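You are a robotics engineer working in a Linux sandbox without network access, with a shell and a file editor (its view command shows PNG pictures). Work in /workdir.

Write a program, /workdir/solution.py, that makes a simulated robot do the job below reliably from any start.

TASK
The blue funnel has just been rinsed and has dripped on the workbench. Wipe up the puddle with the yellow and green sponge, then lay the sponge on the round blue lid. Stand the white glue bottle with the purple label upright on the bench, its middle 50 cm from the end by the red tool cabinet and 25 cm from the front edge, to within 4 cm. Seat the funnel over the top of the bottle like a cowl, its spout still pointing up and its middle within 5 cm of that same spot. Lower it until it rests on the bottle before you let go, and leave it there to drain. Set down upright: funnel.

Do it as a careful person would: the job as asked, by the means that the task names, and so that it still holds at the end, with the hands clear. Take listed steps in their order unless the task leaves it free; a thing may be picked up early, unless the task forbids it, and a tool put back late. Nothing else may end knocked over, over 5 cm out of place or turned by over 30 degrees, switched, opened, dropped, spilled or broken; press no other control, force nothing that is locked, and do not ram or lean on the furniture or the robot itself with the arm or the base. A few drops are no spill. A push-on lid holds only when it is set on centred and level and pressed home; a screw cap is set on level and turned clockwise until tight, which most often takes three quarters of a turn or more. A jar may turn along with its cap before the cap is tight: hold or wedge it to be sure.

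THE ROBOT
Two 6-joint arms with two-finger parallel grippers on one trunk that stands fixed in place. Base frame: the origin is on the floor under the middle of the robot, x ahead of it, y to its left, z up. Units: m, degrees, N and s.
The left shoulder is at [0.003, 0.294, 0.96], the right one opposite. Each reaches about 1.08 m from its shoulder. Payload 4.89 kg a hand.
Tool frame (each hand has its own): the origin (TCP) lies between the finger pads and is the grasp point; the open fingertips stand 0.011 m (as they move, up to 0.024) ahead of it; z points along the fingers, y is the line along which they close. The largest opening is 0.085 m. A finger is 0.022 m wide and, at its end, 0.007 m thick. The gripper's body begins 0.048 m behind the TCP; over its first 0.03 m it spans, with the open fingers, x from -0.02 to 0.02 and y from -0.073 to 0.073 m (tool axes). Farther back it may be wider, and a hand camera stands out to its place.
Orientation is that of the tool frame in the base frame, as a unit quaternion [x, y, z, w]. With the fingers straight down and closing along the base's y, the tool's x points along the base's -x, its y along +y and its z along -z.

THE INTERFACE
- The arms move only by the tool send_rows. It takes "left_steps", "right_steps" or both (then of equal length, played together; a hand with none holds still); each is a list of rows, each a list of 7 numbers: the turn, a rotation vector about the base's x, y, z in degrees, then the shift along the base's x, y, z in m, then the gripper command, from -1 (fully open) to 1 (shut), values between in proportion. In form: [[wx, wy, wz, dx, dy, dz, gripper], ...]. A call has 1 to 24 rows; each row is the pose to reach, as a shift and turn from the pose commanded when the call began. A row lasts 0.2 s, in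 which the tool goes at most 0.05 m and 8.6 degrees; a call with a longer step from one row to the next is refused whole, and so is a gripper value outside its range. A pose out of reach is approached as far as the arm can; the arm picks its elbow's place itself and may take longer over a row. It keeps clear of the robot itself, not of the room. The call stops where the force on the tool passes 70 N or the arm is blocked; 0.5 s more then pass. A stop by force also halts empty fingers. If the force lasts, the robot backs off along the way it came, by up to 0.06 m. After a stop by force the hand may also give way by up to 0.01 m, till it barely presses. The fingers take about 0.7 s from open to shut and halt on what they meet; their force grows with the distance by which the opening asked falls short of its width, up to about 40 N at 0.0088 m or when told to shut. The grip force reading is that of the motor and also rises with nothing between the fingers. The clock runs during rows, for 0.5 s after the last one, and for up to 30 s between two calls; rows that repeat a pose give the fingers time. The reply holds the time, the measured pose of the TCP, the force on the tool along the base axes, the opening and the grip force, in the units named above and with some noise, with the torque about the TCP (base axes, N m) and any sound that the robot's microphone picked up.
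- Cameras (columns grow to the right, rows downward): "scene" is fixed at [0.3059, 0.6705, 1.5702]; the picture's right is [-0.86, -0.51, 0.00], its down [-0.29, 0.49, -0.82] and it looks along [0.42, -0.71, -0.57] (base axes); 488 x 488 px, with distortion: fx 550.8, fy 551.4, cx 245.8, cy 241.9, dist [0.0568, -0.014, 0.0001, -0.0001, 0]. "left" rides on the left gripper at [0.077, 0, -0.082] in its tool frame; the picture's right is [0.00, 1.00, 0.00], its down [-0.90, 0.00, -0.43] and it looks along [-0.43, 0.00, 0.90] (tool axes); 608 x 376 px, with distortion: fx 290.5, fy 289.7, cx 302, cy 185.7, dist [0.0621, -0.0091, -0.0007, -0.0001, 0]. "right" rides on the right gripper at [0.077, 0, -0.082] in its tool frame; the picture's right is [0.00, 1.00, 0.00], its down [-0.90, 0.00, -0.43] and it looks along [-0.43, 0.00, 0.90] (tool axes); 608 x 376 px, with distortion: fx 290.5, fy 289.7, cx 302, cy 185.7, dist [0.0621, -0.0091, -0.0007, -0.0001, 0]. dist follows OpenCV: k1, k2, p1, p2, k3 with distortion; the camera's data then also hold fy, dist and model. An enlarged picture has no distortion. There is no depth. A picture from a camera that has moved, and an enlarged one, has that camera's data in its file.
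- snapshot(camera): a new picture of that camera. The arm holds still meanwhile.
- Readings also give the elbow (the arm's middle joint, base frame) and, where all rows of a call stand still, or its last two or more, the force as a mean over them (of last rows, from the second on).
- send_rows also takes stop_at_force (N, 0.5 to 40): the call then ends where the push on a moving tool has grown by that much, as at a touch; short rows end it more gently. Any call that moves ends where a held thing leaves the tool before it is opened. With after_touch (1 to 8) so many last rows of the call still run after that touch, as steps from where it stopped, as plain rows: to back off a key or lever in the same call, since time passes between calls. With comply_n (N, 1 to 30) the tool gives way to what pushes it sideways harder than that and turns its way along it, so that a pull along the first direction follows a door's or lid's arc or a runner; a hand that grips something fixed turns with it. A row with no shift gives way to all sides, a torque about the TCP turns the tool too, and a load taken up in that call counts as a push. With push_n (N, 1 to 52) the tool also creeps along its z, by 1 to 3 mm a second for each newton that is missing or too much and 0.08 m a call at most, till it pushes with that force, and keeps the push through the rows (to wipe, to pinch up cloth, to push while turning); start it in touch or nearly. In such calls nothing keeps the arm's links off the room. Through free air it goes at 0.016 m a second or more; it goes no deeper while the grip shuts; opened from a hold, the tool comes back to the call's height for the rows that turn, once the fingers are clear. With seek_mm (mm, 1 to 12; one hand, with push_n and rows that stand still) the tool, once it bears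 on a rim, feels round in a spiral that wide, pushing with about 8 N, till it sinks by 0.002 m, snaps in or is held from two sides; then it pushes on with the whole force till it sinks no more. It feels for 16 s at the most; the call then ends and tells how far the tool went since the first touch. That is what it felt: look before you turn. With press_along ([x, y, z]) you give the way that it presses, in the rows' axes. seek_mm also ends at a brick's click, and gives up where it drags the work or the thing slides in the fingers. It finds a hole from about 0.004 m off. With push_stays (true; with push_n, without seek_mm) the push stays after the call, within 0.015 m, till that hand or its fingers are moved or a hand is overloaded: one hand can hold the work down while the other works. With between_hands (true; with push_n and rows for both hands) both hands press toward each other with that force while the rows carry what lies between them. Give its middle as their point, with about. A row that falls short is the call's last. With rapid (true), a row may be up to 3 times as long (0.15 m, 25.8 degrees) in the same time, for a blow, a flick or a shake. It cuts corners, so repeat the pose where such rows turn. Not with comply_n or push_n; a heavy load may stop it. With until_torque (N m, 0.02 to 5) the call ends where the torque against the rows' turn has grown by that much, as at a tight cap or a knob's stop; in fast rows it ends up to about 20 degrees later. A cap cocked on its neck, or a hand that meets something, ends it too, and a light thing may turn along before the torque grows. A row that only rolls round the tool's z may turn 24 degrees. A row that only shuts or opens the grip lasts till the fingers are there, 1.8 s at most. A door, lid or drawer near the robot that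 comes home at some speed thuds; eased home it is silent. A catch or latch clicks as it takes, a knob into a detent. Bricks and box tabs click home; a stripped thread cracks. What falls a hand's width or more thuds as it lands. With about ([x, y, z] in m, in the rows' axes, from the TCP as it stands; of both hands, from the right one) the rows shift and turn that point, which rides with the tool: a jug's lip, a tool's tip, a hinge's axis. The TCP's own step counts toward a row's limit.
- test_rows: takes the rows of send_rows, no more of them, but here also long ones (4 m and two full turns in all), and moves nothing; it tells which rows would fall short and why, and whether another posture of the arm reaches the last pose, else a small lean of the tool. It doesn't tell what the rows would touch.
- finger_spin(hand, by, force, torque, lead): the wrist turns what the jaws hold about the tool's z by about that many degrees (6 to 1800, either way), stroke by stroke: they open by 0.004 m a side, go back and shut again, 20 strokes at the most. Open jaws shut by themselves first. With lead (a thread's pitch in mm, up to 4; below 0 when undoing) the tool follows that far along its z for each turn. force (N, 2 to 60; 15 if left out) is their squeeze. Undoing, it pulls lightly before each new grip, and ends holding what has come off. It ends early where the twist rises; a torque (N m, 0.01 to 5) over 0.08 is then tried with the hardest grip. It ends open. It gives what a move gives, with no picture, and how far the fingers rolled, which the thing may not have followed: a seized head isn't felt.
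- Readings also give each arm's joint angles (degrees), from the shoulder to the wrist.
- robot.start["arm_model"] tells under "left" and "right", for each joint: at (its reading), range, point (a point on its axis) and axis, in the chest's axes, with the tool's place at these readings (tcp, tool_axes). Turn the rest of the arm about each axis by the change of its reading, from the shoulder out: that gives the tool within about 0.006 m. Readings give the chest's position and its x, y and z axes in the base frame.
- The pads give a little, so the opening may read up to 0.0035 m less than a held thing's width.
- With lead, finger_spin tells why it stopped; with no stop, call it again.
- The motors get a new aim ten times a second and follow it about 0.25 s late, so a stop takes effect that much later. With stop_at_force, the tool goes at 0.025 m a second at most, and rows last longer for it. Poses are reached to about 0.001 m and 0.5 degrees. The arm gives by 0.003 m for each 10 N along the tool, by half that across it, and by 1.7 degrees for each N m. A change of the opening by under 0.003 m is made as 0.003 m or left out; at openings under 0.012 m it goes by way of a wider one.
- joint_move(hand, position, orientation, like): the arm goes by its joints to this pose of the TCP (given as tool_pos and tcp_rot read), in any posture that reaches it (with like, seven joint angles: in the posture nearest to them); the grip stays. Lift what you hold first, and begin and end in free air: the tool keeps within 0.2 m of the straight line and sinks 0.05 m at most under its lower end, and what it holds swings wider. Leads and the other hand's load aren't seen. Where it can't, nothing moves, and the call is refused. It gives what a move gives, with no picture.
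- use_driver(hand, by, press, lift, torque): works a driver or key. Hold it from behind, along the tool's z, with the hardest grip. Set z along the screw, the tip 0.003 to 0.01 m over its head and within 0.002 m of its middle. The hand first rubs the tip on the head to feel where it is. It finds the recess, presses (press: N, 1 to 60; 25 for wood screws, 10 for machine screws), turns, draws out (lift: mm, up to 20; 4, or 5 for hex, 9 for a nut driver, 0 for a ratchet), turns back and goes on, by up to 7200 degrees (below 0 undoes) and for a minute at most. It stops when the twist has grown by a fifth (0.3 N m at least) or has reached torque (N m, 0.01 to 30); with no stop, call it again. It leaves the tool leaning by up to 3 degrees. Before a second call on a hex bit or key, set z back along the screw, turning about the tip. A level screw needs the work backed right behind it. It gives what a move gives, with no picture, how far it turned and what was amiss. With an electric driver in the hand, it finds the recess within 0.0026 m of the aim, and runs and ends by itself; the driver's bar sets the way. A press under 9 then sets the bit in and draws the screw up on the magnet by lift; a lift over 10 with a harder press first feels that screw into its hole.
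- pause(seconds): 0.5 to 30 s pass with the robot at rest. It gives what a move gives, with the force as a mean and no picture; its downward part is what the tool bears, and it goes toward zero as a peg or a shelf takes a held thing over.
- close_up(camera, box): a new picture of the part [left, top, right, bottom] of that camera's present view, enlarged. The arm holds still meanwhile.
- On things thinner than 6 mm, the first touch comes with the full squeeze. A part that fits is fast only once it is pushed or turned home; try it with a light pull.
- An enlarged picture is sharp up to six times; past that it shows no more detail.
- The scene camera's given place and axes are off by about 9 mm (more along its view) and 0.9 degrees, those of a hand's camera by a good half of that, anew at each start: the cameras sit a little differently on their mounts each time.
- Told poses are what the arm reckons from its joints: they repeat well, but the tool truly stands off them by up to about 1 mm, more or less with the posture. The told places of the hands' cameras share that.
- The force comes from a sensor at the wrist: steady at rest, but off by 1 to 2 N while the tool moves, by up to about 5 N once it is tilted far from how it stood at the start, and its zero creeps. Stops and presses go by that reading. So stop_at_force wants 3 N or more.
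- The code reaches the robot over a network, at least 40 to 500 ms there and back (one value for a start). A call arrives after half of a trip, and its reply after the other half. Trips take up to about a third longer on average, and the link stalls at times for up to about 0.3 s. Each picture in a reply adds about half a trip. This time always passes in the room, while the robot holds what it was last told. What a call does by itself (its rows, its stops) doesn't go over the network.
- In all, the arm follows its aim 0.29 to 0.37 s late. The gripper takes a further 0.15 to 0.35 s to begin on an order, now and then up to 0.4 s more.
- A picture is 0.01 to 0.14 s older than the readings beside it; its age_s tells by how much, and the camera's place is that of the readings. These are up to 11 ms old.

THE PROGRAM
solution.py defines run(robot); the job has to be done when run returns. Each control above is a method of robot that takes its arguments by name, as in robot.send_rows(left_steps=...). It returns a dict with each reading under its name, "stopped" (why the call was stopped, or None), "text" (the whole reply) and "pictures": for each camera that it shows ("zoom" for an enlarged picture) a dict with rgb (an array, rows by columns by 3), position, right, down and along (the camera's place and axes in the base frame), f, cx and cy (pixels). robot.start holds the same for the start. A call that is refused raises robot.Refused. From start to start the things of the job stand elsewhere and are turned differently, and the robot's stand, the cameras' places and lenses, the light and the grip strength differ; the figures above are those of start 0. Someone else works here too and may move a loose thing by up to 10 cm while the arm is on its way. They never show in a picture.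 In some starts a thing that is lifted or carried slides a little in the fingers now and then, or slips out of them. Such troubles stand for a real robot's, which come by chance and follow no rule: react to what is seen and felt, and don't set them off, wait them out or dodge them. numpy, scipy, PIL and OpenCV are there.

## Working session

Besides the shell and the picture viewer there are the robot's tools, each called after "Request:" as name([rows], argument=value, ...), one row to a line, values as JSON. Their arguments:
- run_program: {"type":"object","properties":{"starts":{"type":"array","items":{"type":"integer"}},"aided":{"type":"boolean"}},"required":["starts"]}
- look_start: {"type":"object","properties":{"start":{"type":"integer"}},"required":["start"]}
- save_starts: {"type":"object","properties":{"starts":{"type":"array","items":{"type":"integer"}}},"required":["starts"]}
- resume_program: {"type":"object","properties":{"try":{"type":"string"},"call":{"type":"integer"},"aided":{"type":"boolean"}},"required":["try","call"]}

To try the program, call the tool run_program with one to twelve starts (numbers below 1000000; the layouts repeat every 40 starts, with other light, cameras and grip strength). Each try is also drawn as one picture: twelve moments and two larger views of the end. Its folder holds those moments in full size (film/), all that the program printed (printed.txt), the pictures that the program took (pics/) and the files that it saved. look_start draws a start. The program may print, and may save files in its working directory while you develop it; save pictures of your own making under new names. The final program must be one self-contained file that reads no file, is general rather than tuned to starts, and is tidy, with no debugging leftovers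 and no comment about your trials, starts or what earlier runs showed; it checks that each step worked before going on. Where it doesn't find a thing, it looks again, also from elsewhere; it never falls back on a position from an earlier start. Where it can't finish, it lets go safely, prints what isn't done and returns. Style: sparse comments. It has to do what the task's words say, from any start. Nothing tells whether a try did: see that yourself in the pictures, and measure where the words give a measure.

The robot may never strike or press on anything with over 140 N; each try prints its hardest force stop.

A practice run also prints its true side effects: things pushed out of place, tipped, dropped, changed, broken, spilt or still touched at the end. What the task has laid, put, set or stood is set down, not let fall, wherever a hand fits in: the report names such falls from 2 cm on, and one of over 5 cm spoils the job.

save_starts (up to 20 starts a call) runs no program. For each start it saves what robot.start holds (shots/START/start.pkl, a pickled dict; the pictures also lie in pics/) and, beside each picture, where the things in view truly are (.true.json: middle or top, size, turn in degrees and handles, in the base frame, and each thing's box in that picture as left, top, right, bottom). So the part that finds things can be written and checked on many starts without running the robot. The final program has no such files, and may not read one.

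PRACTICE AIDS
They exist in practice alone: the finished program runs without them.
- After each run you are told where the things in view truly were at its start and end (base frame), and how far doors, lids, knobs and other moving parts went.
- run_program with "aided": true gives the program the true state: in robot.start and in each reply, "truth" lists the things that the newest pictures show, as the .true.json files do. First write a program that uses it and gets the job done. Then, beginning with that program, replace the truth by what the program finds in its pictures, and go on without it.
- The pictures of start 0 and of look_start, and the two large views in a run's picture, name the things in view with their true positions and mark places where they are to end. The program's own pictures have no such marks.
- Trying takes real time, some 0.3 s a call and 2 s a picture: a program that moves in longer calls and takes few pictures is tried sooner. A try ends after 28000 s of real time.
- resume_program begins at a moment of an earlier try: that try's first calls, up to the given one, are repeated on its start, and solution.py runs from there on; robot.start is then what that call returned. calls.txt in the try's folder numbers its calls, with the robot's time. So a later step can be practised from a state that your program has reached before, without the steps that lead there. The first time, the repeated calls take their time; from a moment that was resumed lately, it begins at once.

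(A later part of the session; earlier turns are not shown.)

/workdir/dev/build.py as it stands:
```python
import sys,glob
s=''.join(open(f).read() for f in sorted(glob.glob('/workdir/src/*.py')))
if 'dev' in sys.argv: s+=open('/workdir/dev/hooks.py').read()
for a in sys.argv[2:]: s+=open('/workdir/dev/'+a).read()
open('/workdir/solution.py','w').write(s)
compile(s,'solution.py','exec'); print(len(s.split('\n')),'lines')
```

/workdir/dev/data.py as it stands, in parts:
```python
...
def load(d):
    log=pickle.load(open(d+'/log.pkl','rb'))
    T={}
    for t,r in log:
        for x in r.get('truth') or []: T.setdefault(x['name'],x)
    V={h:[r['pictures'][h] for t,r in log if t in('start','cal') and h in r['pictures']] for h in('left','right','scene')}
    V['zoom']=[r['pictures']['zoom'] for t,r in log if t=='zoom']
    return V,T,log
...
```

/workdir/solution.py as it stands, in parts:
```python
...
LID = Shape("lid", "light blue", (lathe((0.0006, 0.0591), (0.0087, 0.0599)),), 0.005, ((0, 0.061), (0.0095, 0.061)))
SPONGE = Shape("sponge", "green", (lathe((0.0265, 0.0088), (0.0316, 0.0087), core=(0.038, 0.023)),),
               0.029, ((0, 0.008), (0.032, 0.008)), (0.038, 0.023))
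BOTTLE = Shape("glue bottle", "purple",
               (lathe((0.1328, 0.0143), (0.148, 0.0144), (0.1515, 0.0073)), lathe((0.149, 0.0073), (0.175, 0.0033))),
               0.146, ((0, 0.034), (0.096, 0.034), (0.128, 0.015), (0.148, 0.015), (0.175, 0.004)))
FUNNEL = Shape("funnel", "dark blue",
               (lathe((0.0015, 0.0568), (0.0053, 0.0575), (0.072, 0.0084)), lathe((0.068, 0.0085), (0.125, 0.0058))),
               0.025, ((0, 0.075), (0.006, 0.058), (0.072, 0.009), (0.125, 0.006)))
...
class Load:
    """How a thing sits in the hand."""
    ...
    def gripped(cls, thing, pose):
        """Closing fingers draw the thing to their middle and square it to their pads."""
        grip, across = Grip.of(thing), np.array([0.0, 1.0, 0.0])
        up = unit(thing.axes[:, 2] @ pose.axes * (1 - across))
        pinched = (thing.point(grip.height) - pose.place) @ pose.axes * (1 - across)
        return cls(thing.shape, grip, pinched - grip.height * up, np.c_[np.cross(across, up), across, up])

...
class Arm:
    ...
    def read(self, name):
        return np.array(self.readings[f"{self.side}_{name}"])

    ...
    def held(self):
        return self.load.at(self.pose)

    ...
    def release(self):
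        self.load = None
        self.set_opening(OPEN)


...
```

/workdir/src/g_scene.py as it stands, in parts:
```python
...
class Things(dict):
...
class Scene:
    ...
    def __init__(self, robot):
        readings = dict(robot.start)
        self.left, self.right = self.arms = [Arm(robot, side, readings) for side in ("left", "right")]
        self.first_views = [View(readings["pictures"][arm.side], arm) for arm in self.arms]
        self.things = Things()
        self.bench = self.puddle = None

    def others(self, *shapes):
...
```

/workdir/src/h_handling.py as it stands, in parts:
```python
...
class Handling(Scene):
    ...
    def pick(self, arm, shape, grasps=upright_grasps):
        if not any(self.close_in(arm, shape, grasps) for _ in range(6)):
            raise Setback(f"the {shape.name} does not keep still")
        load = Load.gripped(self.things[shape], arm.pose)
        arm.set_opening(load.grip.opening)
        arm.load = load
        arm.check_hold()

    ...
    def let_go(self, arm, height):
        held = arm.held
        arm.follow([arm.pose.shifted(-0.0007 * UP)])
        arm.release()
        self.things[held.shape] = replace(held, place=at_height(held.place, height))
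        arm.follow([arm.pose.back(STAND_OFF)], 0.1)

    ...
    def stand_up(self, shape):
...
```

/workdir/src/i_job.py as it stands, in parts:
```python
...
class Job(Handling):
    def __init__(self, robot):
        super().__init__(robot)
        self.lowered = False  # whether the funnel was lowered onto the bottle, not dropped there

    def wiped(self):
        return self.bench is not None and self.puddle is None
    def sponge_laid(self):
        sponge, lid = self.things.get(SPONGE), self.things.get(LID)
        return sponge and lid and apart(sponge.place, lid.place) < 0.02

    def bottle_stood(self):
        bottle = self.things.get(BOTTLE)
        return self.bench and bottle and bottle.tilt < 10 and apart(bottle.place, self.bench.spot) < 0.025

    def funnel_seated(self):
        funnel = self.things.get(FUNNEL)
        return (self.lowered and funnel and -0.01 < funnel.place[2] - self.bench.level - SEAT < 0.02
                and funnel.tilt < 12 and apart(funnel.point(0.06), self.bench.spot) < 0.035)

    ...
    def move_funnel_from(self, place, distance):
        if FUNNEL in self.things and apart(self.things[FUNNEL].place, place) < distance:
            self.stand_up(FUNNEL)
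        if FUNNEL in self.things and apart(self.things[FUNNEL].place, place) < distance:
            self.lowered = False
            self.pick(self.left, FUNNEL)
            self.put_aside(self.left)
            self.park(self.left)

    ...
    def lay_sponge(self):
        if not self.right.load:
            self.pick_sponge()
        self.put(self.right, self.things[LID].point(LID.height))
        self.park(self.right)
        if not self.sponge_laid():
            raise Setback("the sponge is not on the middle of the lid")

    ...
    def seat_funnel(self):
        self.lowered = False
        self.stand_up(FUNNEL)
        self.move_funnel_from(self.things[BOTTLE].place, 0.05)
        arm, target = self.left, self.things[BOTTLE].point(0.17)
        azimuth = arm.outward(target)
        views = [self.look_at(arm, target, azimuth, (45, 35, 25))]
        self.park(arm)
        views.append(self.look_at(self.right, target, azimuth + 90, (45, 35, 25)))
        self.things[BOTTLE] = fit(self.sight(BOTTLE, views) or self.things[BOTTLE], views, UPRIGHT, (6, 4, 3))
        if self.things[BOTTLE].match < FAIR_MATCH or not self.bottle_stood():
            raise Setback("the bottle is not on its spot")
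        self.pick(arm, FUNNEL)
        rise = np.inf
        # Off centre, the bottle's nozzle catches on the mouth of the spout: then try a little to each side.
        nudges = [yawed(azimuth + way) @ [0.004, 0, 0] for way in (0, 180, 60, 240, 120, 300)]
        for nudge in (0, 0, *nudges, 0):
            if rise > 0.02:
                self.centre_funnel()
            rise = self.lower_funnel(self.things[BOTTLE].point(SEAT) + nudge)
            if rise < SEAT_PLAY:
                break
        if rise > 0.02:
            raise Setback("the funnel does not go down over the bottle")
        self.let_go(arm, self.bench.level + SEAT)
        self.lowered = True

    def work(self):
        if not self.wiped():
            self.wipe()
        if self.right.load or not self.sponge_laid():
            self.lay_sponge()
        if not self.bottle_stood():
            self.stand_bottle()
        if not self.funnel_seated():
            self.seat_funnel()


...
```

View /workdir/dev/m.png

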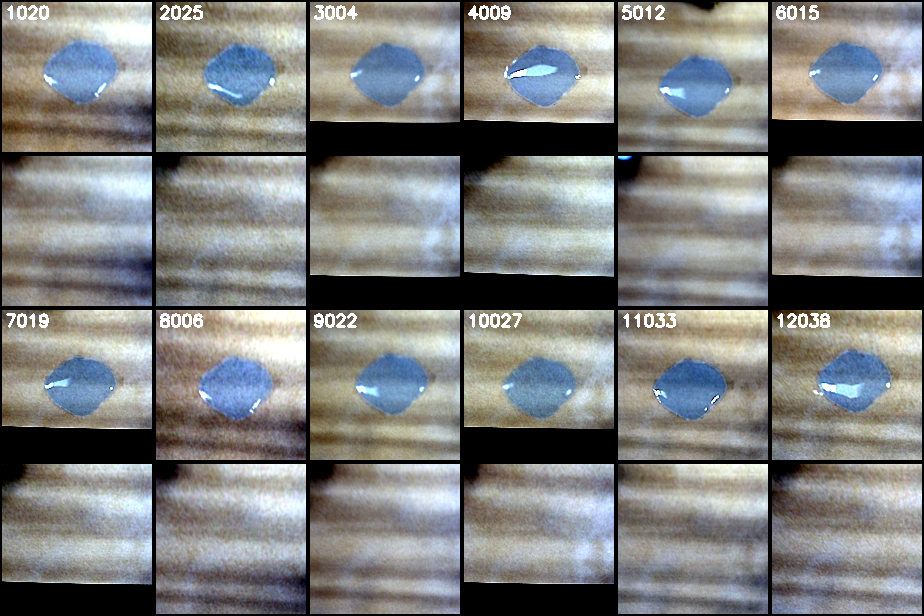

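View /workdir/runs/032_start11033/film.png

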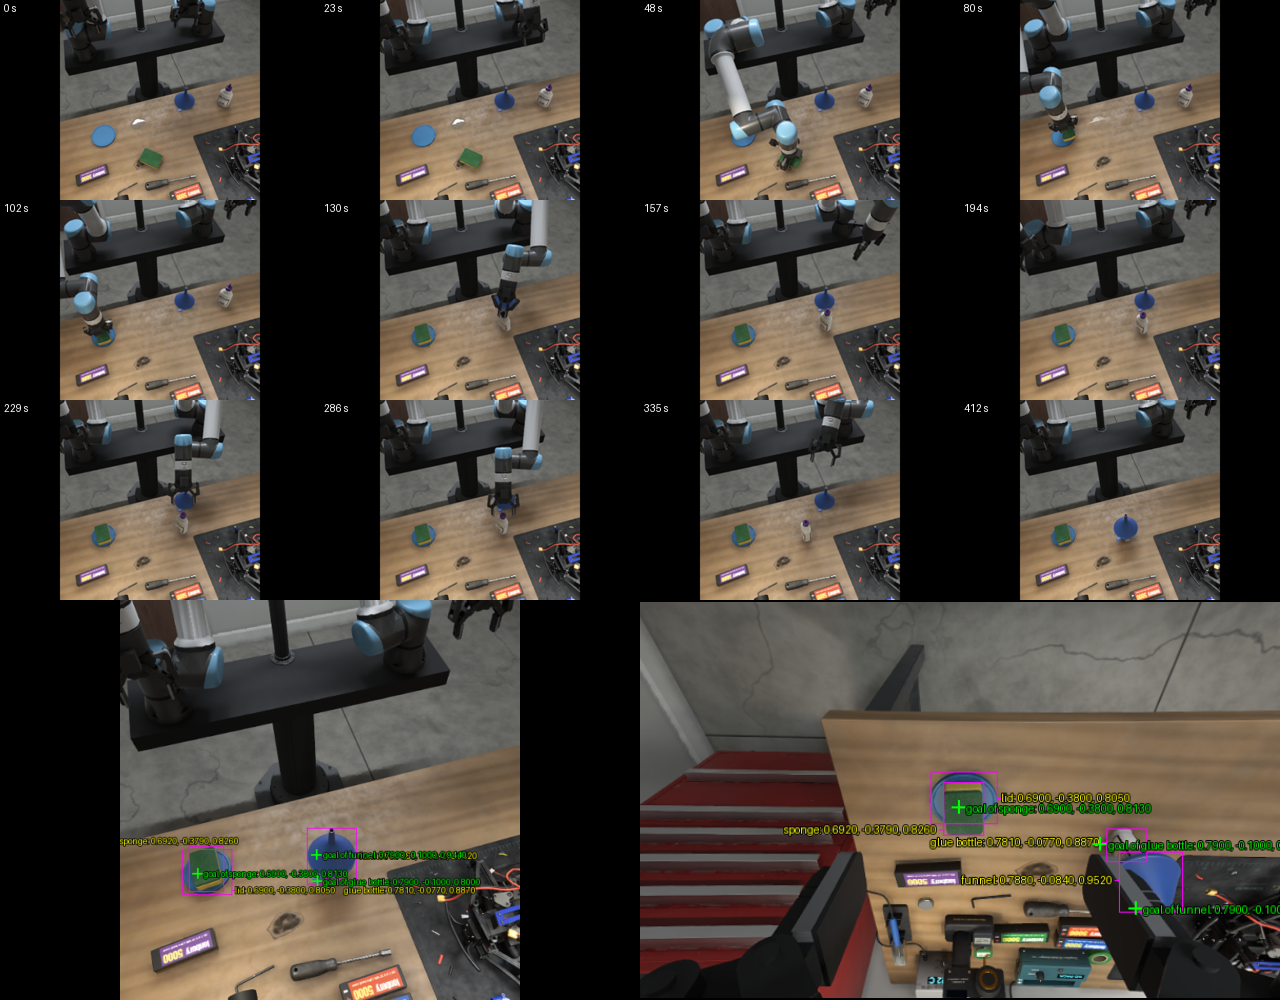

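```bash
cd /workdir; python - <<'E'
import glob,json,numpy as np
T={int(l.split()[0]):l.split()[1] for l in open('runs/032_start11033/calls.txt') if l[0].isdigit()}
for f in sorted(glob.glob('runs/032_start11033/pics/*.json'))[-38:]:
    c=json.load(open(f)); n=f.split('/')[-1][:-5]; print(n,T.get(int(n[:3])),np.round(c['position'],2))
E
```

```text
140_left 271.3 [0.58 0.06 1.02]
143_left 279.8 [0.62 0.06 0.99]
145_left 282.9 [0.65 0.05 0.95]
154_right 303.7 [ 0.43 -0.46  1.22]
156_right 307.2 [ 0.57 -0.18  1.24]
158_right 310.0 [ 0.39 -0.25  1.12]
161_right 312.9 [ 0.68 -0.25  1.24]
164_left 317.6 [0.43 0.46 1.22]
166_left 321.2 [0.57 0.18 1.24]
168_left 324.1 [0.39 0.25 1.12]
171_left 329.5 [0.68 0.25 1.24]
174_left 337.9 [0.58 0.06 1.02]
176_left 341.3 [0.62 0.05 0.99]
179_left 347.8 [0.65 0.04 0.95]
188_right 363.9 [ 0.43 -0.46  1.22]
190_right 367.4 [ 0.57 -0.18  1.24]
192_right 371.0 [ 0.39 -0.25  1.12]
194_right 374.1 [ 0.68 -0.25  1.24]
197_left 381.3 [0.43 0.46 1.22]
200_left 386.7 [0.57 0.18 1.24]
202_left 390.3 [0.39 0.25 1.12]
204_left 393.2 [0.68 0.25 1.24]
208_left 400.5 [0.49 0.13 1.1 ]
211_right 404.2 [ 0.58 -0.37  1.1 ]
213_left 407.0 [0.45 0.19 0.97]
215_left 409.9 [0.48 0.17 0.94]
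217_left None [0.51 0.15 0.9 ]
222_left None [0.61 0.08 1.1 ]
224_right None [ 0.58 -0.37  1.1 ]
225_left None [ 0.69 -0.01  1.1 ]
237_right None [ 0.43 -0.46  1.22]
239_right None [ 0.57 -0.18  1.24]
242_right None [ 0.39 -0.25  1.12]
244_right None [ 0.68 -0.25  1.24]
247_left None [0.43 0.46 1.22]
249_left None [0.57 0.18 1.24]
251_left None [0.39 0.25 1.12]
253_left None [0.68 0.25 1.24]
```

```bash
cd /workdir; cp -r src src_bak_032; python - <<'E'
def sub(p,*pairs):
    s=open(p).read()
    for a,b in pairs:
        assert s.count(a)==1,(a,s.count(a)); s=s.replace(a,b)
    open(p,'w').write(s)
sub('src/g_scene.py',('''        self.things = Things()
        self.bench''','''        self.things = Things()
        self.placed = set()  # what came to rest by being set down, not by slipping from the fingers
        self.bench'''))
sub('src/h_handling.py',('''        load = Load.gripped(self.things[shape], arm.pose)
        arm.set_opening''','''        load = Load.gripped(self.things[shape], arm.pose)
        self.placed.discard(shape)
        arm.set_opening'''),
('''        arm.release()
        self.things[held.shape] =''','''        arm.release()
        self.placed.add(held.shape)
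        self.things[held.shape] ='''))
sub('src/i_job.py',('''    def __init__(self, robot):
        super().__init__(robot)
        self.lowered = False  # whether the funnel was lowered onto the bottle, not dropped there

''','''    """The steps of the task, and how to tell that each is done."""

    def laid_down(self, shape):
        return self.things.get(shape) if shape in self.placed else None

'''),
('self.things.get(SPONGE), self.things.get(LID)','self.laid_down(SPONGE), self.things.get(LID)'),
('''self.things.get(BOTTLE)
        return self.bench and bottle and''','''self.laid_down(BOTTLE)
        return bottle and'''),
('''self.things.get(FUNNEL)
        return (self.lowered and funnel and''','''self.laid_down(FUNNEL)
        return (funnel and'''),
('''            self.lowered = False
            self.pick(self.left, FUNNEL)''','''            self.pick(self.left, FUNNEL)'''),
('''        self.lowered = False
        self.stand_up(FUNNEL)''','''        self.stand_up(FUNNEL)'''),
('''        self.lowered = True
''',''),
('if self.right.load or not self.sponge_laid():','if not self.sponge_laid():'))
E
diff -r src_bak_032 src; grep -n lowered src/*.py dev/hooks.py; python dev/build.py; awk 'length>120' solution.py
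export OMP_NUM_THREADS=1 OPENBLAS_NUM_THREADS=1; time timeout 250 python dev/fuzz.py 0 2000:2120 | cut -c1-300;  timeout 280 python dev/fuzz.py 3 2200:2330 | grep -v "DROP.*| Done: $" | cut -c1-400
```

```text
diff -r src_bak_032/g_scene.py src/g_scene.py
53a54
>         self.placed = set()  # what came to rest by being set down, not by slipping from the fingers
diff -r src_bak_032/h_handling.py src/h_handling.py
55a56
>         self.placed.discard(shape)
118a120
>         self.placed.add(held.shape)
diff -r src_bak_032/i_job.py src/i_job.py
8,10c8,11
<     def __init__(self, robot):
<         super().__init__(robot)
<         self.lowered = False  # whether the funnel was lowered onto the bottle, not dropped there
---
>     """The steps of the task, and how to tell that each is done."""
> 
>     def laid_down(self, shape):
>         return self.things.get(shape) if shape in self.placed else None
16c17
<         sponge, lid = self.things.get(SPONGE), self.things.get(LID)
---
>         sponge, lid = self.laid_down(SPONGE), self.things.get(LID)
20,21c21,22
<         bottle = self.things.get(BOTTLE)
<         return self.bench and bottle and bottle.tilt < 10 and apart(bottle.place, self.bench.spot) < 0.025
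---
>         bottle = self.laid_down(BOTTLE)
>         return bottle and bottle.tilt < 10 and apart(bottle.place, self.bench.spot) < 0.025
24,25c25,26
<         funnel = self.things.get(FUNNEL)
<         return (self.lowered and funnel and -0.01 < funnel.place[2] - self.bench.level - SEAT < 0.02
---
>         funnel = self.laid_down(FUNNEL)
>         return (funnel and -0.01 < funnel.place[2] - self.bench.level - SEAT < 0.02
37d37
<             self.lowered = False
113d112
<         self.lowered = False
137d135
<         self.lowered = True
142c140
<         if self.right.load or not self.sponge_laid():
---
>         if not self.sponge_laid():
1396 lines
0 of 120 odd; 50 fetches; benches 9
14 of 130 odd; 56 fetches; benches 9
real	1m48.963s
user	3m31.205s
sys	0m2.981s
```

Request:
run_program(starts=[13033,14037,15039,16006,17013,18007,19002,20016,21021,22024,23028,24010])

```text
start 13033: the program ran to its end; ended at 221 s after 117 calls; force stops 0; side effects: none; picture: runs/033_start13033/film.png
truly, at the start (base frame, m): sponge middle [0.879, -0.178, 0.816]; lid middle [0.69, -0.38, 0.805], turned -90.0 degrees; glue bottle middle [0.683, 0.286, 0.887], turned -142.0 degrees; arms' mounting strip top [0.675, 0.4, 0.8], turned -90.0 degrees; funnel middle [0.616, 0.081, 0.862], turned -41.0 degrees
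truly, at the end (base frame, m): sponge middle [0.691, -0.381, 0.826]; lid middle [0.69, -0.38, 0.805], turned -90.0 degrees; glue bottle middle [0.787, -0.096, 0.887], turned -165.0 degrees; arms' mounting strip top [0.675, 0.4, 0.8], turned -90.0 degrees; funnel middle [0.793, -0.104, 0.952], turned -53.0 degrees
truly, parts that move: steering wheel turns from -35 (shut) to 35 (open) degrees: -0 at the start, -0 to -0 on the way, -0 at the end; throttle trigger slides from 0 (shut) to 12 (open) mm: -0 at the start, -0 to -0 on the way, -0 at the end; front right wheel hub turns from 0 (shut) to 360 (open) degrees: 0 at the start, 0 to 0 on the way, 0 at the end; front outer door latch turns from 0 (shut) to 90 (open) degrees: 0 at the start, 0 to 0 on the way, 0 at the end; transmitter power switch slides from 0 (shut) to 8 (open) mm: 0 at the start, 0 to 0 on the way, 0 at the end
Done: the puddle is wiped up, the sponge is on the lid and the funnel sits on the bottle.

start 14037: the program ran to its end; ended at 352 s after 169 calls; force stops 0; side effects: none; picture: runs/033_start14037/film.png
truly, at the start (base frame, m): sponge middle [0.838, -0.113, 0.816]; lid middle [0.69, -0.38, 0.805], turned -90.0 degrees; glue bottle middle [0.634, 0.26, 0.887], turned 83.0 degrees; arms' mounting strip top [0.675, 0.4, 0.8], turned -90.0 degrees; funnel middle [0.748, 0.107, 0.862], turned -33.0 degrees
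truly, at the end (base frame, m): sponge middle [0.691, -0.382, 0.826]; lid middle [0.69, -0.38, 0.805], turned -90.0 degrees; glue bottle middle [0.789, -0.097, 0.887], turned 70.0 degrees; arms' mounting strip top [0.675, 0.4, 0.8], turned -90.0 degrees; funnel middle [0.796, -0.105, 0.952], turned -48.0 degrees
truly, parts that move: steering wheel turns from -35 (shut) to 35 (open) degrees: -0 at the start, -0 to -0 on the way, -0 at the end; transmitter power switch slides from 0 (shut) to 8 (open) mm: 0 at the start, 0 to 0 on the way, 0 at the end; throttle trigger slides from 0 (shut) to 12 (open) mm: -0 at the start, -0 to -0 on the way, -0 at the end; front right wheel hub turns from 0 (shut) to 360 (open) degrees: 0 at the start, 0 to 0 on the way, 0 at the end; front outer door latch turns from 0 (shut) to 90 (open) degrees: 0 at the start, 0 to 0 on the way, 0 at the end
Setback: the glue bottle is not in the fingers.
Setback: the glue bottle is not in the fingers.
Done: the puddle is wiped up, the sponge is on the lid and the funnel sits on the bottle.

start 15039: the program ran to its end; ended at 225 s after 111 calls; force stops 0; side effects: none; picture: runs/033_start15039/film.png
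truly, at the start (base frame, m): sponge middle [0.862, -0.259, 0.816]; lid middle [0.69, -0.33, 0.805], turned -90.0 degrees; glue bottle middle [0.766, 0.334, 0.887], turned -145.0 degrees; arms' mounting strip top [0.675, 0.45, 0.8], turned -90.0 degrees; funnel middle [0.611, 0.28, 0.862], turned -105.0 degrees
truly, at the end (base frame, m): sponge middle [0.691, -0.331, 0.826]; lid middle [0.69, -0.33, 0.805], turned -90.0 degrees; glue bottle middle [0.788, -0.048, 0.887], turned -171.0 degrees; arms' mounting strip top [0.675, 0.45, 0.8], turned -90.0 degrees; funnel middle [0.782, -0.056, 0.952], turned -125.0 degrees
truly, parts that move: steering wheel turns from -35 (shut) to 35 (open) degrees: -0 at the start, -0 to -0 on the way, -0 at the end; transmitter power switch slides from 0 (shut) to 8 (open) mm: 0 at the start, 0 to 0 on the way, 0 at the end; throttle trigger slides from 0 (shut) to 12 (open) mm: -0 at the start, -0 to -0 on the way, -0 at the end; front right wheel hub turns from 0 (shut) to 360 (open) degrees: 0 at the start, 0 to 0 on the way, 0 at the end; front outer door latch turns from 0 (shut) to 90 (open) degrees: 0 at the start, 0 to 0 on the way, 0 at the end; charger mode dial turns from 0 (shut) to 140 (open) degrees: 0 at the start, 0 to 0 on the way, 0 at the end; charger start key slides from 0 (shut) to 2 (open) mm: -0 at the start, -0 to -0 on the way, -0 at the end; outer battery door turns from 0 (shut) to 90 (open) degrees: 90 at the start, 90 to 90 on the way, 90 at the end
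Done: the puddle is wiped up, the sponge is on the lid and the funnel sits on the bottle.

start 16006: the program ran to its end; ended at 282 s after 141 calls; force stops 0; side effects: none; picture: runs/033_start16006/film.png
truly, at the start (base frame, m): sponge middle [0.901, -0.31, 0.816]; lid middle [0.74, -0.38, 0.805], turned -90.0 degrees; glue bottle middle [0.747, 0.258, 0.887], turned 131.0 degrees; arms' mounting strip top [0.725, 0.4, 0.8], turned -90.0 degrees; funnel middle [0.695, -0.025, 0.862], turned -35.0 degrees
truly, at the end (base frame, m): sponge middle [0.741, -0.381, 0.826]; lid middle [0.741, -0.38, 0.805], turned -90.0 degrees; glue bottle middle [0.841, -0.101, 0.887], turned 109.0 degrees; arms' mounting strip top [0.725, 0.4, 0.8], turned -90.0 degrees; funnel middle [0.849, -0.106, 0.952], turned -34.0 degrees
truly, parts that move: steering wheel turns from -35 (shut) to 35 (open) degrees: -0 at the start, -0 to -0 on the way, -0 at the end; transmitter power switch slides from 0 (shut) to 8 (open) mm: 0 at the start, 0 to 0 on the way, 0 at the end; front right wheel hub turns from 0 (shut) to 360 (open) degrees: 0 at the start, 0 to 0 on the way, 0 at the end; throttle trigger slides from 0 (shut) to 12 (open) mm: -0 at the start, -0 to -0 on the way, -0 at the end; outer battery door turns from 0 (shut) to 90 (open) degrees: 90 at the start, 90 to 90 on the way, 90 at the end; front outer door latch turns from 0 (shut) to 90 (open) degrees: 0 at the start, 0 to 0 on the way, 0 at the end
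Setback: the glue bottle is not in the fingers.
Done: the puddle is wiped up, the sponge is on the lid and the funnel sits on the bottle.

start 17013: the program ran to its end; ended at 301 s after 140 calls; force stops 0; side effects: none; picture: runs/033_start17013/film.png
truly, at the start (base frame, m): sponge middle [0.866, -0.056, 0.816]; lid middle [0.64, -0.33, 0.805], turned -90.0 degrees; glue bottle middle [0.732, 0.333, 0.887], turned -80.0 degrees; arms' mounting strip top [0.625, 0.45, 0.8], turned -90.0 degrees; funnel middle [0.589, 0.115, 0.862], turned -19.0 degrees
truly, at the end (base frame, m): sponge middle [0.64, -0.328, 0.826]; lid middle [0.64, -0.33, 0.805], turned -90.0 degrees; glue bottle middle [0.737, -0.049, 0.887], turned -106.0 degrees; arms' mounting strip top [0.625, 0.45, 0.8], turned -90.0 degrees; funnel middle [0.746, -0.052, 0.952], turned -20.0 degrees
truly, parts that move: steering wheel turns from -35 (shut) to 35 (open) degrees: -0 at the start, -0 to -0 on the way, -0 at the end; transmitter power switch slides from 0 (shut) to 8 (open) mm: 0 at the start, 0 to 0 on the way, 0 at the end; throttle trigger slides from 0 (shut) to 12 (open) mm: -0 at the start, -0 to -0 on the way, -0 at the end; front right wheel hub turns from 0 (shut) to 360 (open) degrees: 0 at the start, 0 to 0 on the way, 0 at the end; front outer door latch turns from 0 (shut) to 90 (open) degrees: 0 at the start, 0 to 0 on the way, 0 at the end; outer battery door turns from 0 (shut) to 90 (open) degrees: 90 at the start, 90 to 90 on the way, 90 at the end
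Setback: the glue bottle is not in the fingers.
Done: the puddle is wiped up, the sponge is on the lid and the funnel sits on the bottle.

start 18007: the program ran to its end; ended at 236 s after 112 calls; force stops 0; side effects: none; picture: runs/033_start18007/film.png
truly, at the start (base frame, m): sponge middle [0.823, -0.306, 0.816]; lid middle [0.69, -0.38, 0.805], turned -90.0 degrees; glue bottle middle [0.792, 0.261, 0.888], turned 5.0 degrees; arms' mounting strip top [0.675, 0.4, 0.8], turned -90.0 degrees; funnel middle [0.757, 0.054, 0.862], turned 147.0 degrees
truly, at the end (base frame, m): sponge middle [0.689, -0.38, 0.826]; lid middle [0.69, -0.38, 0.805], turned -90.0 degrees; glue bottle middle [0.788, -0.1, 0.887], turned -17.0 degrees; arms' mounting strip top [0.675, 0.4, 0.8], turned -90.0 degrees; funnel middle [0.781, -0.093, 0.952], turned 138.0 degrees
truly, parts that move: steering wheel turns from -35 (shut) to 35 (open) degrees: -0 at the start, -0 to -0 on the way, -0 at the end; transmitter power switch slides from 0 (shut) to 8 (open) mm: 0 at the start, 0 to 0 on the way, 0 at the end; throttle trigger slides from 0 (shut) to 12 (open) mm: -0 at the start, -0 to -0 on the way, -0 at the end; front right wheel hub turns from 0 (shut) to 360 (open) degrees: 0 at the start, 0 to 0 on the way, 0 at the end; front outer door latch turns from 0 (shut) to 90 (open) degrees: 0 at the start, 0 to 0 on the way, 0 at the end; outer battery door turns from 0 (shut) to 90 (open) degrees: 90 at the start, 90 to 90 on the way, 90 at the end
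Done: the puddle is wiped up, the sponge is on the lid and the funnel sits on the bottle.

start 19002: the program ran to its end; ended at 306 s after 145 calls; force stops 0; side effects: none; picture: runs/033_start19002/film.png
truly, at the start (base frame, m): sponge middle [0.902, -0.178, 0.816]; lid middle [0.69, -0.28, 0.805], turned -90.0 degrees; glue bottle middle [0.787, 0.357, 0.887], turned 64.0 degrees; arms' mounting strip top [0.675, 0.5, 0.8], turned -90.0 degrees; funnel middle [0.665, 0.313, 0.862], turned -99.0 degrees
truly, at the end (base frame, m): sponge middle [0.692, -0.28, 0.826]; lid middle [0.69, -0.28, 0.805], turned -90.0 degrees; glue bottle middle [0.786, -0.002, 0.887], turned 50.0 degrees; arms' mounting strip top [0.675, 0.5, 0.8], turned -90.0 degrees; funnel middle [0.78, -0.01, 0.952], turned -126.0 degrees
truly, parts that move: steering wheel turns from -35 (shut) to 35 (open) degrees: -0 at the start, -0 to -0 on the way, -0 at the end; throttle trigger slides from 0 (shut) to 12 (open) mm: -0 at the start, -0 to -0 on the way, -0 at the end; front right wheel hub turns from 0 (shut) to 360 (open) degrees: 0 at the start, 0 to 0 on the way, 0 at the end; outer battery door turns from 0 (shut) to 90 (open) degrees: 90 at the start, 90 to 90 on the way, 90 at the end; front outer door latch turns from 0 (shut) to 90 (open) degrees: 0 at the start, 0 to 0 on the way, 0 at the end; transmitter power switch slides from 0 (shut) to 8 (open) mm: 0 at the start, 0 to 0 on the way, 0 at the end
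Setback: the glue bottle is not in the fingers.
Done: the puddle is wiped up, the sponge is on the lid and the funnel sits on the bottle.

start 20016: the program ran to its end; ended at 201 s after 110 calls; force stops 0; side effects: none; picture: runs/033_start20016/film.png
truly, at the start (base frame, m): sponge middle [0.823, -0.094, 0.816]; lid middle [0.69, -0.33, 0.805], turned -90.0 degrees; glue bottle middle [0.77, 0.318, 0.887], turned 145.0 degrees; arms' mounting strip top [0.675, 0.45, 0.8], turned -90.0 degrees; funnel middle [0.651, 0.07, 0.862], turned 107.0 degrees
truly, at the end (base frame, m): sponge middle [0.691, -0.331, 0.826]; lid middle [0.69, -0.33, 0.805], turned -90.0 degrees; glue bottle middle [0.787, -0.05, 0.887], turned 120.0 degrees; arms' mounting strip top [0.675, 0.45, 0.8], turned -90.0 degrees; funnel middle [0.784, -0.04, 0.952], turned 106.0 degrees
truly, parts that move: steering wheel turns from -35 (shut) to 35 (open) degrees: -0 at the start, -0 to -0 on the way, -0 at the end; transmitter power switch slides from 0 (shut) to 8 (open) mm: 0 at the start, 0 to 0 on the way, 0 at the end; throttle trigger slides from 0 (shut) to 12 (open) mm: -0 at the start, -0 to -0 on the way, -0 at the end; front right wheel hub turns from 0 (shut) to 360 (open) degrees: 0 at the start, 0 to 0 on the way, 0 at the end; front outer door latch turns from 0 (shut) to 90 (open) degrees: 0 at the start, 0 to 0 on the way, 0 at the end
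Done: the puddle is wiped up, the sponge is on the lid and the funnel sits on the bottle.

start 21021: the program ran to its end; ended at 236 s after 112 calls; force stops 0; side effects: none; picture: runs/033_start21021/film.png
truly, at the start (base frame, m): sponge middle [0.822, -0.082, 0.816]; lid middle [0.64, -0.33, 0.805], turned -90.0 degrees; glue bottle middle [0.61, 0.317, 0.887], turned 130.0 degrees; arms' mounting strip top [0.625, 0.45, 0.8], turned -90.0 degrees; funnel middle [0.567, 0.063, 0.862], turned -42.0 degrees
truly, at the end (base frame, m): sponge middle [0.639, -0.33, 0.826]; lid middle [0.64, -0.33, 0.805], turned -90.0 degrees; glue bottle middle [0.735, -0.051, 0.887], turned 102.0 degrees; arms' mounting strip top [0.625, 0.45, 0.8], turned -90.0 degrees; funnel middle [0.742, -0.058, 0.952], turned -45.0 degrees
truly, parts that move: steering wheel turns from -35 (shut) to 35 (open) degrees: -0 at the start, -0 to -0 on the way, -0 at the end; transmitter power switch slides from 0 (shut) to 8 (open) mm: 0 at the start, 0 to 0 on the way, 0 at the end; throttle trigger slides from 0 (shut) to 12 (open) mm: -0 at the start, -0 to -0 on the way, -0 at the end; front right wheel hub turns from 0 (shut) to 360 (open) degrees: 0 at the start, 0 to 0 on the way, 0 at the end; front outer door latch turns from 0 (shut) to 90 (open) degrees: 0 at the start, 0 to 0 on the way, 0 at the end
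Done: the puddle is wiped up, the sponge is on the lid and the funnel sits on the bottle.

start 22024: the program ran to its end; ended at 227 s after 110 calls; force stops 0; side effects: none; picture: runs/033_start22024/film.png
truly, at the start (base frame, m): sponge middle [0.879, -0.145, 0.816]; lid middle [0.69, -0.28, 0.805], turned -90.0 degrees; glue bottle middle [0.761, 0.389, 0.887], turned -58.0 degrees; arms' mounting strip top [0.675, 0.5, 0.8], turned -90.0 degrees; funnel middle [0.618, 0.205, 0.862], turned 83.0 degrees
truly, at the end (base frame, m): sponge middle [0.689, -0.28, 0.826]; lid middle [0.69, -0.28, 0.805], turned -90.0 degrees; glue bottle middle [0.788, -0.005, 0.887], turned -85.0 degrees; arms' mounting strip top [0.675, 0.5, 0.8], turned -90.0 degrees; funnel middle [0.791, 0.004, 0.952], turned 74.0 degrees
truly, parts that move: steering wheel turns from -35 (shut) to 35 (open) degrees: -0 at the start, -0 to -0 on the way, -0 at the end; throttle trigger slides from 0 (shut) to 12 (open) mm: -0 at the start, -0 to -0 on the way, -0 at the end; front right wheel hub turns from 0 (shut) to 360 (open) degrees: 0 at the start, 0 to 0 on the way, 0 at the end; front outer door latch turns from 0 (shut) to 90 (open) degrees: 0 at the start, 0 to 0 on the way, 0 at the end; transmitter power switch slides from 0 (shut) to 8 (open) mm: 0 at the start, 0 to 0 on the way, 0 at the end
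Done: the puddle is wiped up, the sponge is on the lid and the funnel sits on the bottle.

start 23028: the program ran to its end; ended at 290 s after 141 calls; force stops 0; side effects: none; picture: runs/033_start23028/film.png
truly, at the start (base frame, m): sponge middle [0.802, -0.095, 0.816]; lid middle [0.64, -0.33, 0.805], turned -90.0 degrees; glue bottle middle [0.7, 0.329, 0.887], turned -54.0 degrees; arms' mounting strip top [0.625, 0.45, 0.8], turned -90.0 degrees; funnel middle [0.578, 0.176, 0.862], turned 74.0 degrees
truly, at the end (base frame, m): sponge middle [0.64, -0.33, 0.826]; lid middle [0.64, -0.33, 0.805], turned -90.0 degrees; glue bottle middle [0.739, -0.05, 0.887], turned -79.0 degrees; arms' mounting strip top [0.625, 0.45, 0.8], turned -90.0 degrees; funnel middle [0.742, -0.04, 0.952], turned 69.0 degrees
truly, parts that move: steering wheel turns from -35 (shut) to 35 (open) degrees: -0 at the start, -0 to -0 on the way, -0 at the end; transmitter power switch slides from 0 (shut) to 8 (open) mm: 0 at the start, 0 to 0 on the way, 0 at the end; throttle trigger slides from 0 (shut) to 12 (open) mm: -0 at the start, -0 to -0 on the way, -0 at the end; front right wheel hub turns from 0 (shut) to 360 (open) degrees: 0 at the start, 0 to 0 on the way, 0 at the end; front outer door latch turns from 0 (shut) to 90 (open) degrees: 0 at the start, 0 to 0 on the way, 0 at the end; outer battery door turns from 0 (shut) to 90 (open) degrees: 90 at the start, 90 to 90 on the way, 90 at the end
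Setback: the glue bottle is not in the fingers.
Done: the puddle is wiped up, the sponge is on the lid and the funnel sits on the bottle.

start 24010: the program ran to its end; ended at 281 s after 143 calls; force stops 0; side effects: none; picture: runs/033_start24010/film.png
truly, at the start (base frame, m): sponge middle [0.822, -0.24, 0.816]; lid middle [0.69, -0.33, 0.805], turned -90.0 degrees; glue bottle middle [0.639, 0.31, 0.887], turned 170.0 degrees; arms' mounting strip top [0.675, 0.45, 0.8], turned -90.0 degrees; funnel middle [0.755, 0.175, 0.862], turned -53.0 degrees
truly, at the end (base frame, m): sponge middle [0.693, -0.329, 0.826]; lid middle [0.69, -0.33, 0.805], turned -90.0 degrees; glue bottle middle [0.79, -0.05, 0.887], turned 151.0 degrees; arms' mounting strip top [0.675, 0.45, 0.8], turned -90.0 degrees; funnel middle [0.793, -0.059, 0.952], turned -67.0 degrees
truly, parts that move: steering wheel turns from -35 (shut) to 35 (open) degrees: -0 at the start, -0 to -0 on the way, -0 at the end; transmitter power switch slides from 0 (shut) to 8 (open) mm: 0 at the start, 0 to 0 on the way, 0 at the end; throttle trigger slides from 0 (shut) to 12 (open) mm: -0 at the start, -0 to -0 on the way, -0 at the end; front right wheel hub turns from 0 (shut) to 360 (open) degrees: 0 at the start, 0 to 0 on the way, 0 at the end; front outer door latch turns from 0 (shut) to 90 (open) degrees: 0 at the start, 0 to 0 on the way, 0 at the end; outer battery door turns from 0 (shut) to 90 (open) degrees: 90 at the start, 90 to 90 on the way, 90 at the end
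Setback: the glue bottle is not in the fingers.
Done: the puddle is wiped up, the sponge is on the lid and the funnel sits on the bottle.
```

```bash
cd /workdir; python dev/check.py 033 13033:.69,-.38 14037:.69,-.38 15039:.69,-.33 16006:.74,-.38 17013:.64,-.33 18007:.69,-.38 19002:.69,-.28 20016:.69,-.33 21021:.64,-.33 22024:.69,-.28 23028:.64,-.33 24010:.69,-.33
python - <<'E'
import numpy as np,cv2
R={13033:((.69,-.38),(.787,-.096),(.793,-.104)),14037:((.69,-.38),(.789,-.097),(.796,-.105)),15039:((.69,-.33),(.788,-.048),(.782,-.056)),16006:((.74,-.38),(.841,-.101),(.849,-.106)),17013:((.64,-.33),(.737,-.049),(.746,-.052)),18007:((.69,-.38),(.788,-.1),(.781,-.093)),19002:((.69,-.28),(.786,-.002),(.78,-.01)),20016:((.69,-.33),(.787,-.05),(.784,-.04)),21021:((.64,-.33),(.735,-.051),(.742,-.058)),22024:((.69,-.28),(.788,-.005),(.791,.004)),23028:((.64,-.33),(.739,-.05),(.742,-.04)),24010:((.69,-.33),(.79,-.05),(.793,-.059))}
for k,(l,b,f) in R.items():
    g=np.add(l,(.1,.28)); print(k,'bottle %.0f mm, funnel %.0f mm'%(1e3*np.linalg.norm(g-b),1e3*np.linalg.norm(g-f)))
T=[cv2.resize(cv2.imread(f'runs/033_start{k}/film.png')[600:1000,120:520],(330,330)) for k in R]
cv2.imwrite('dev/m2.png',np.vstack([np.hstack(T[i:i+4]) for i in (0,4,8)]))
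E
cmp solution.py runs/033_start13033/solution.py && echo same; grep -cE "truth|pickle|open\(" solution.py; tail -22 solution.py
```

```text
13033 bottle 5 mm, funnel 5 mm
14037 bottle 3 mm, funnel 8 mm
15039 bottle 3 mm, funnel 10 mm
16006 bottle 1 mm, funnel 11 mm
17013 bottle 3 mm, funnel 6 mm
18007 bottle 2 mm, funnel 11 mm
19002 bottle 4 mm, funnel 14 mm
20016 bottle 3 mm, funnel 12 mm
21021 bottle 5 mm, funnel 8 mm
22024 bottle 5 mm, funnel 4 mm
23028 bottle 1 mm, funnel 10 mm
24010 bottle 0 mm, funnel 9 mm
same
0
        if not self.funnel_seated():
            self.seat_funnel()


def run(robot):
    job = Job(robot)
    setbacks = []
    for attempt in range(ATTEMPTS, -1, -1):
        try:
            job.take_stock()
            if not job.undone():
                print("Done: the puddle is wiped up, the sponge is on the lid and the funnel sits on the bottle.")
                return
            if attempt:
                job.work()
        except Setback as setback:
            print(f"Setback: {setback}.")
            setbacks.append(str(setback))
        job.free_hands()
        if len(setbacks) > 1 and setbacks[-1] == setbacks[-2] and "not in sight" in setbacks[-1]:
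            break
    print("Not done:", "; ".join(job.undone()) or "the last check")
```

View /workdir/dev/m.png

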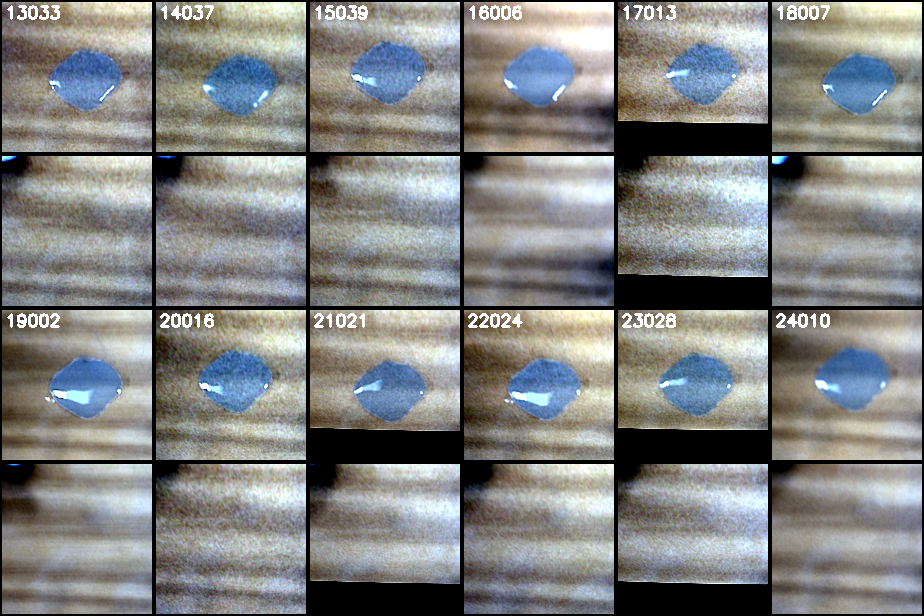

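View /workdir/dev/m2.png

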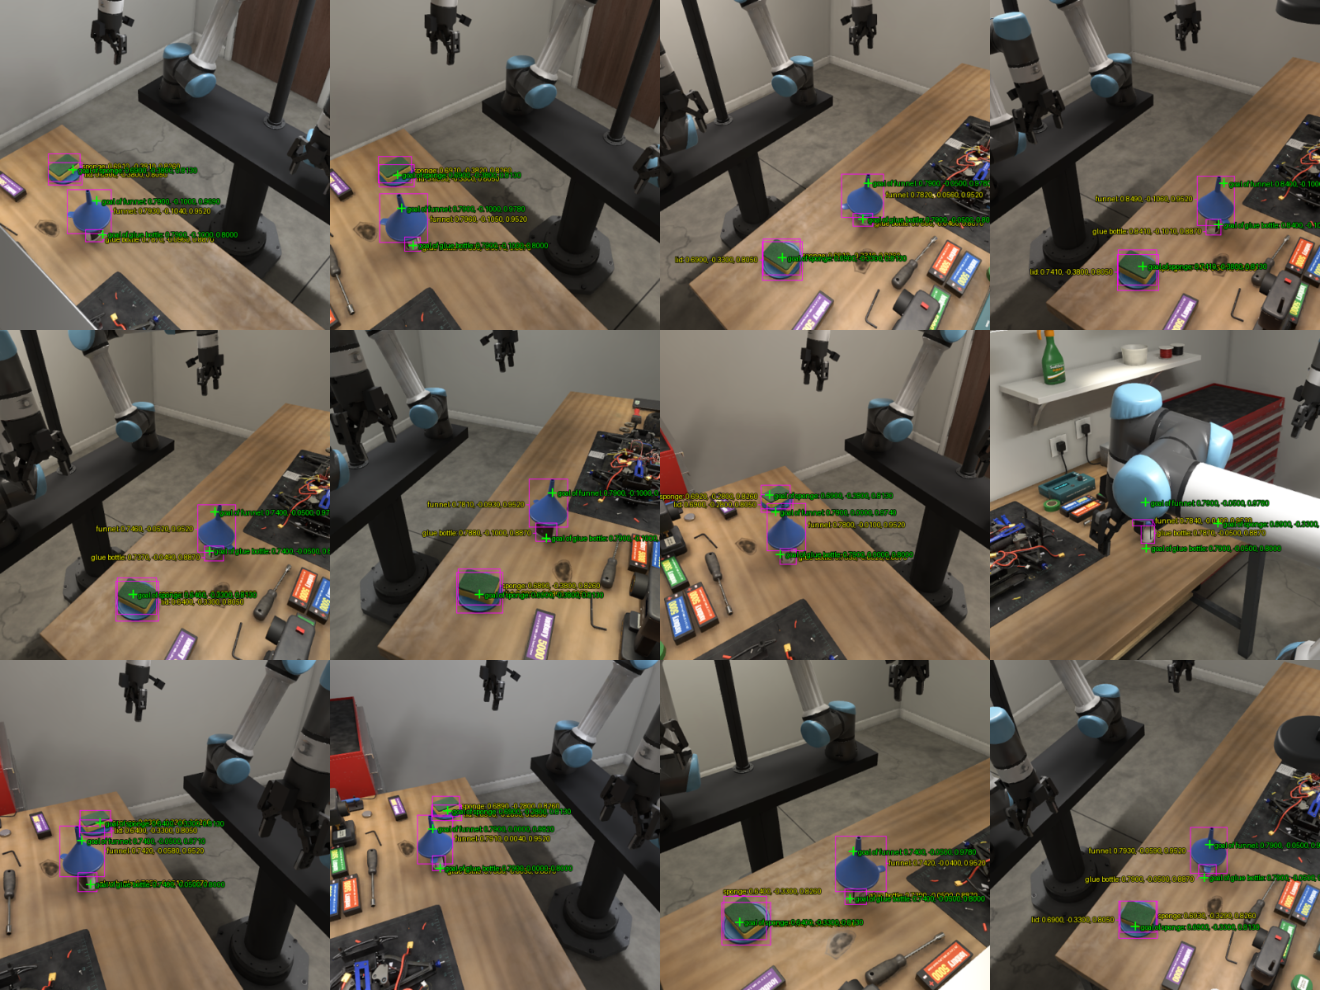

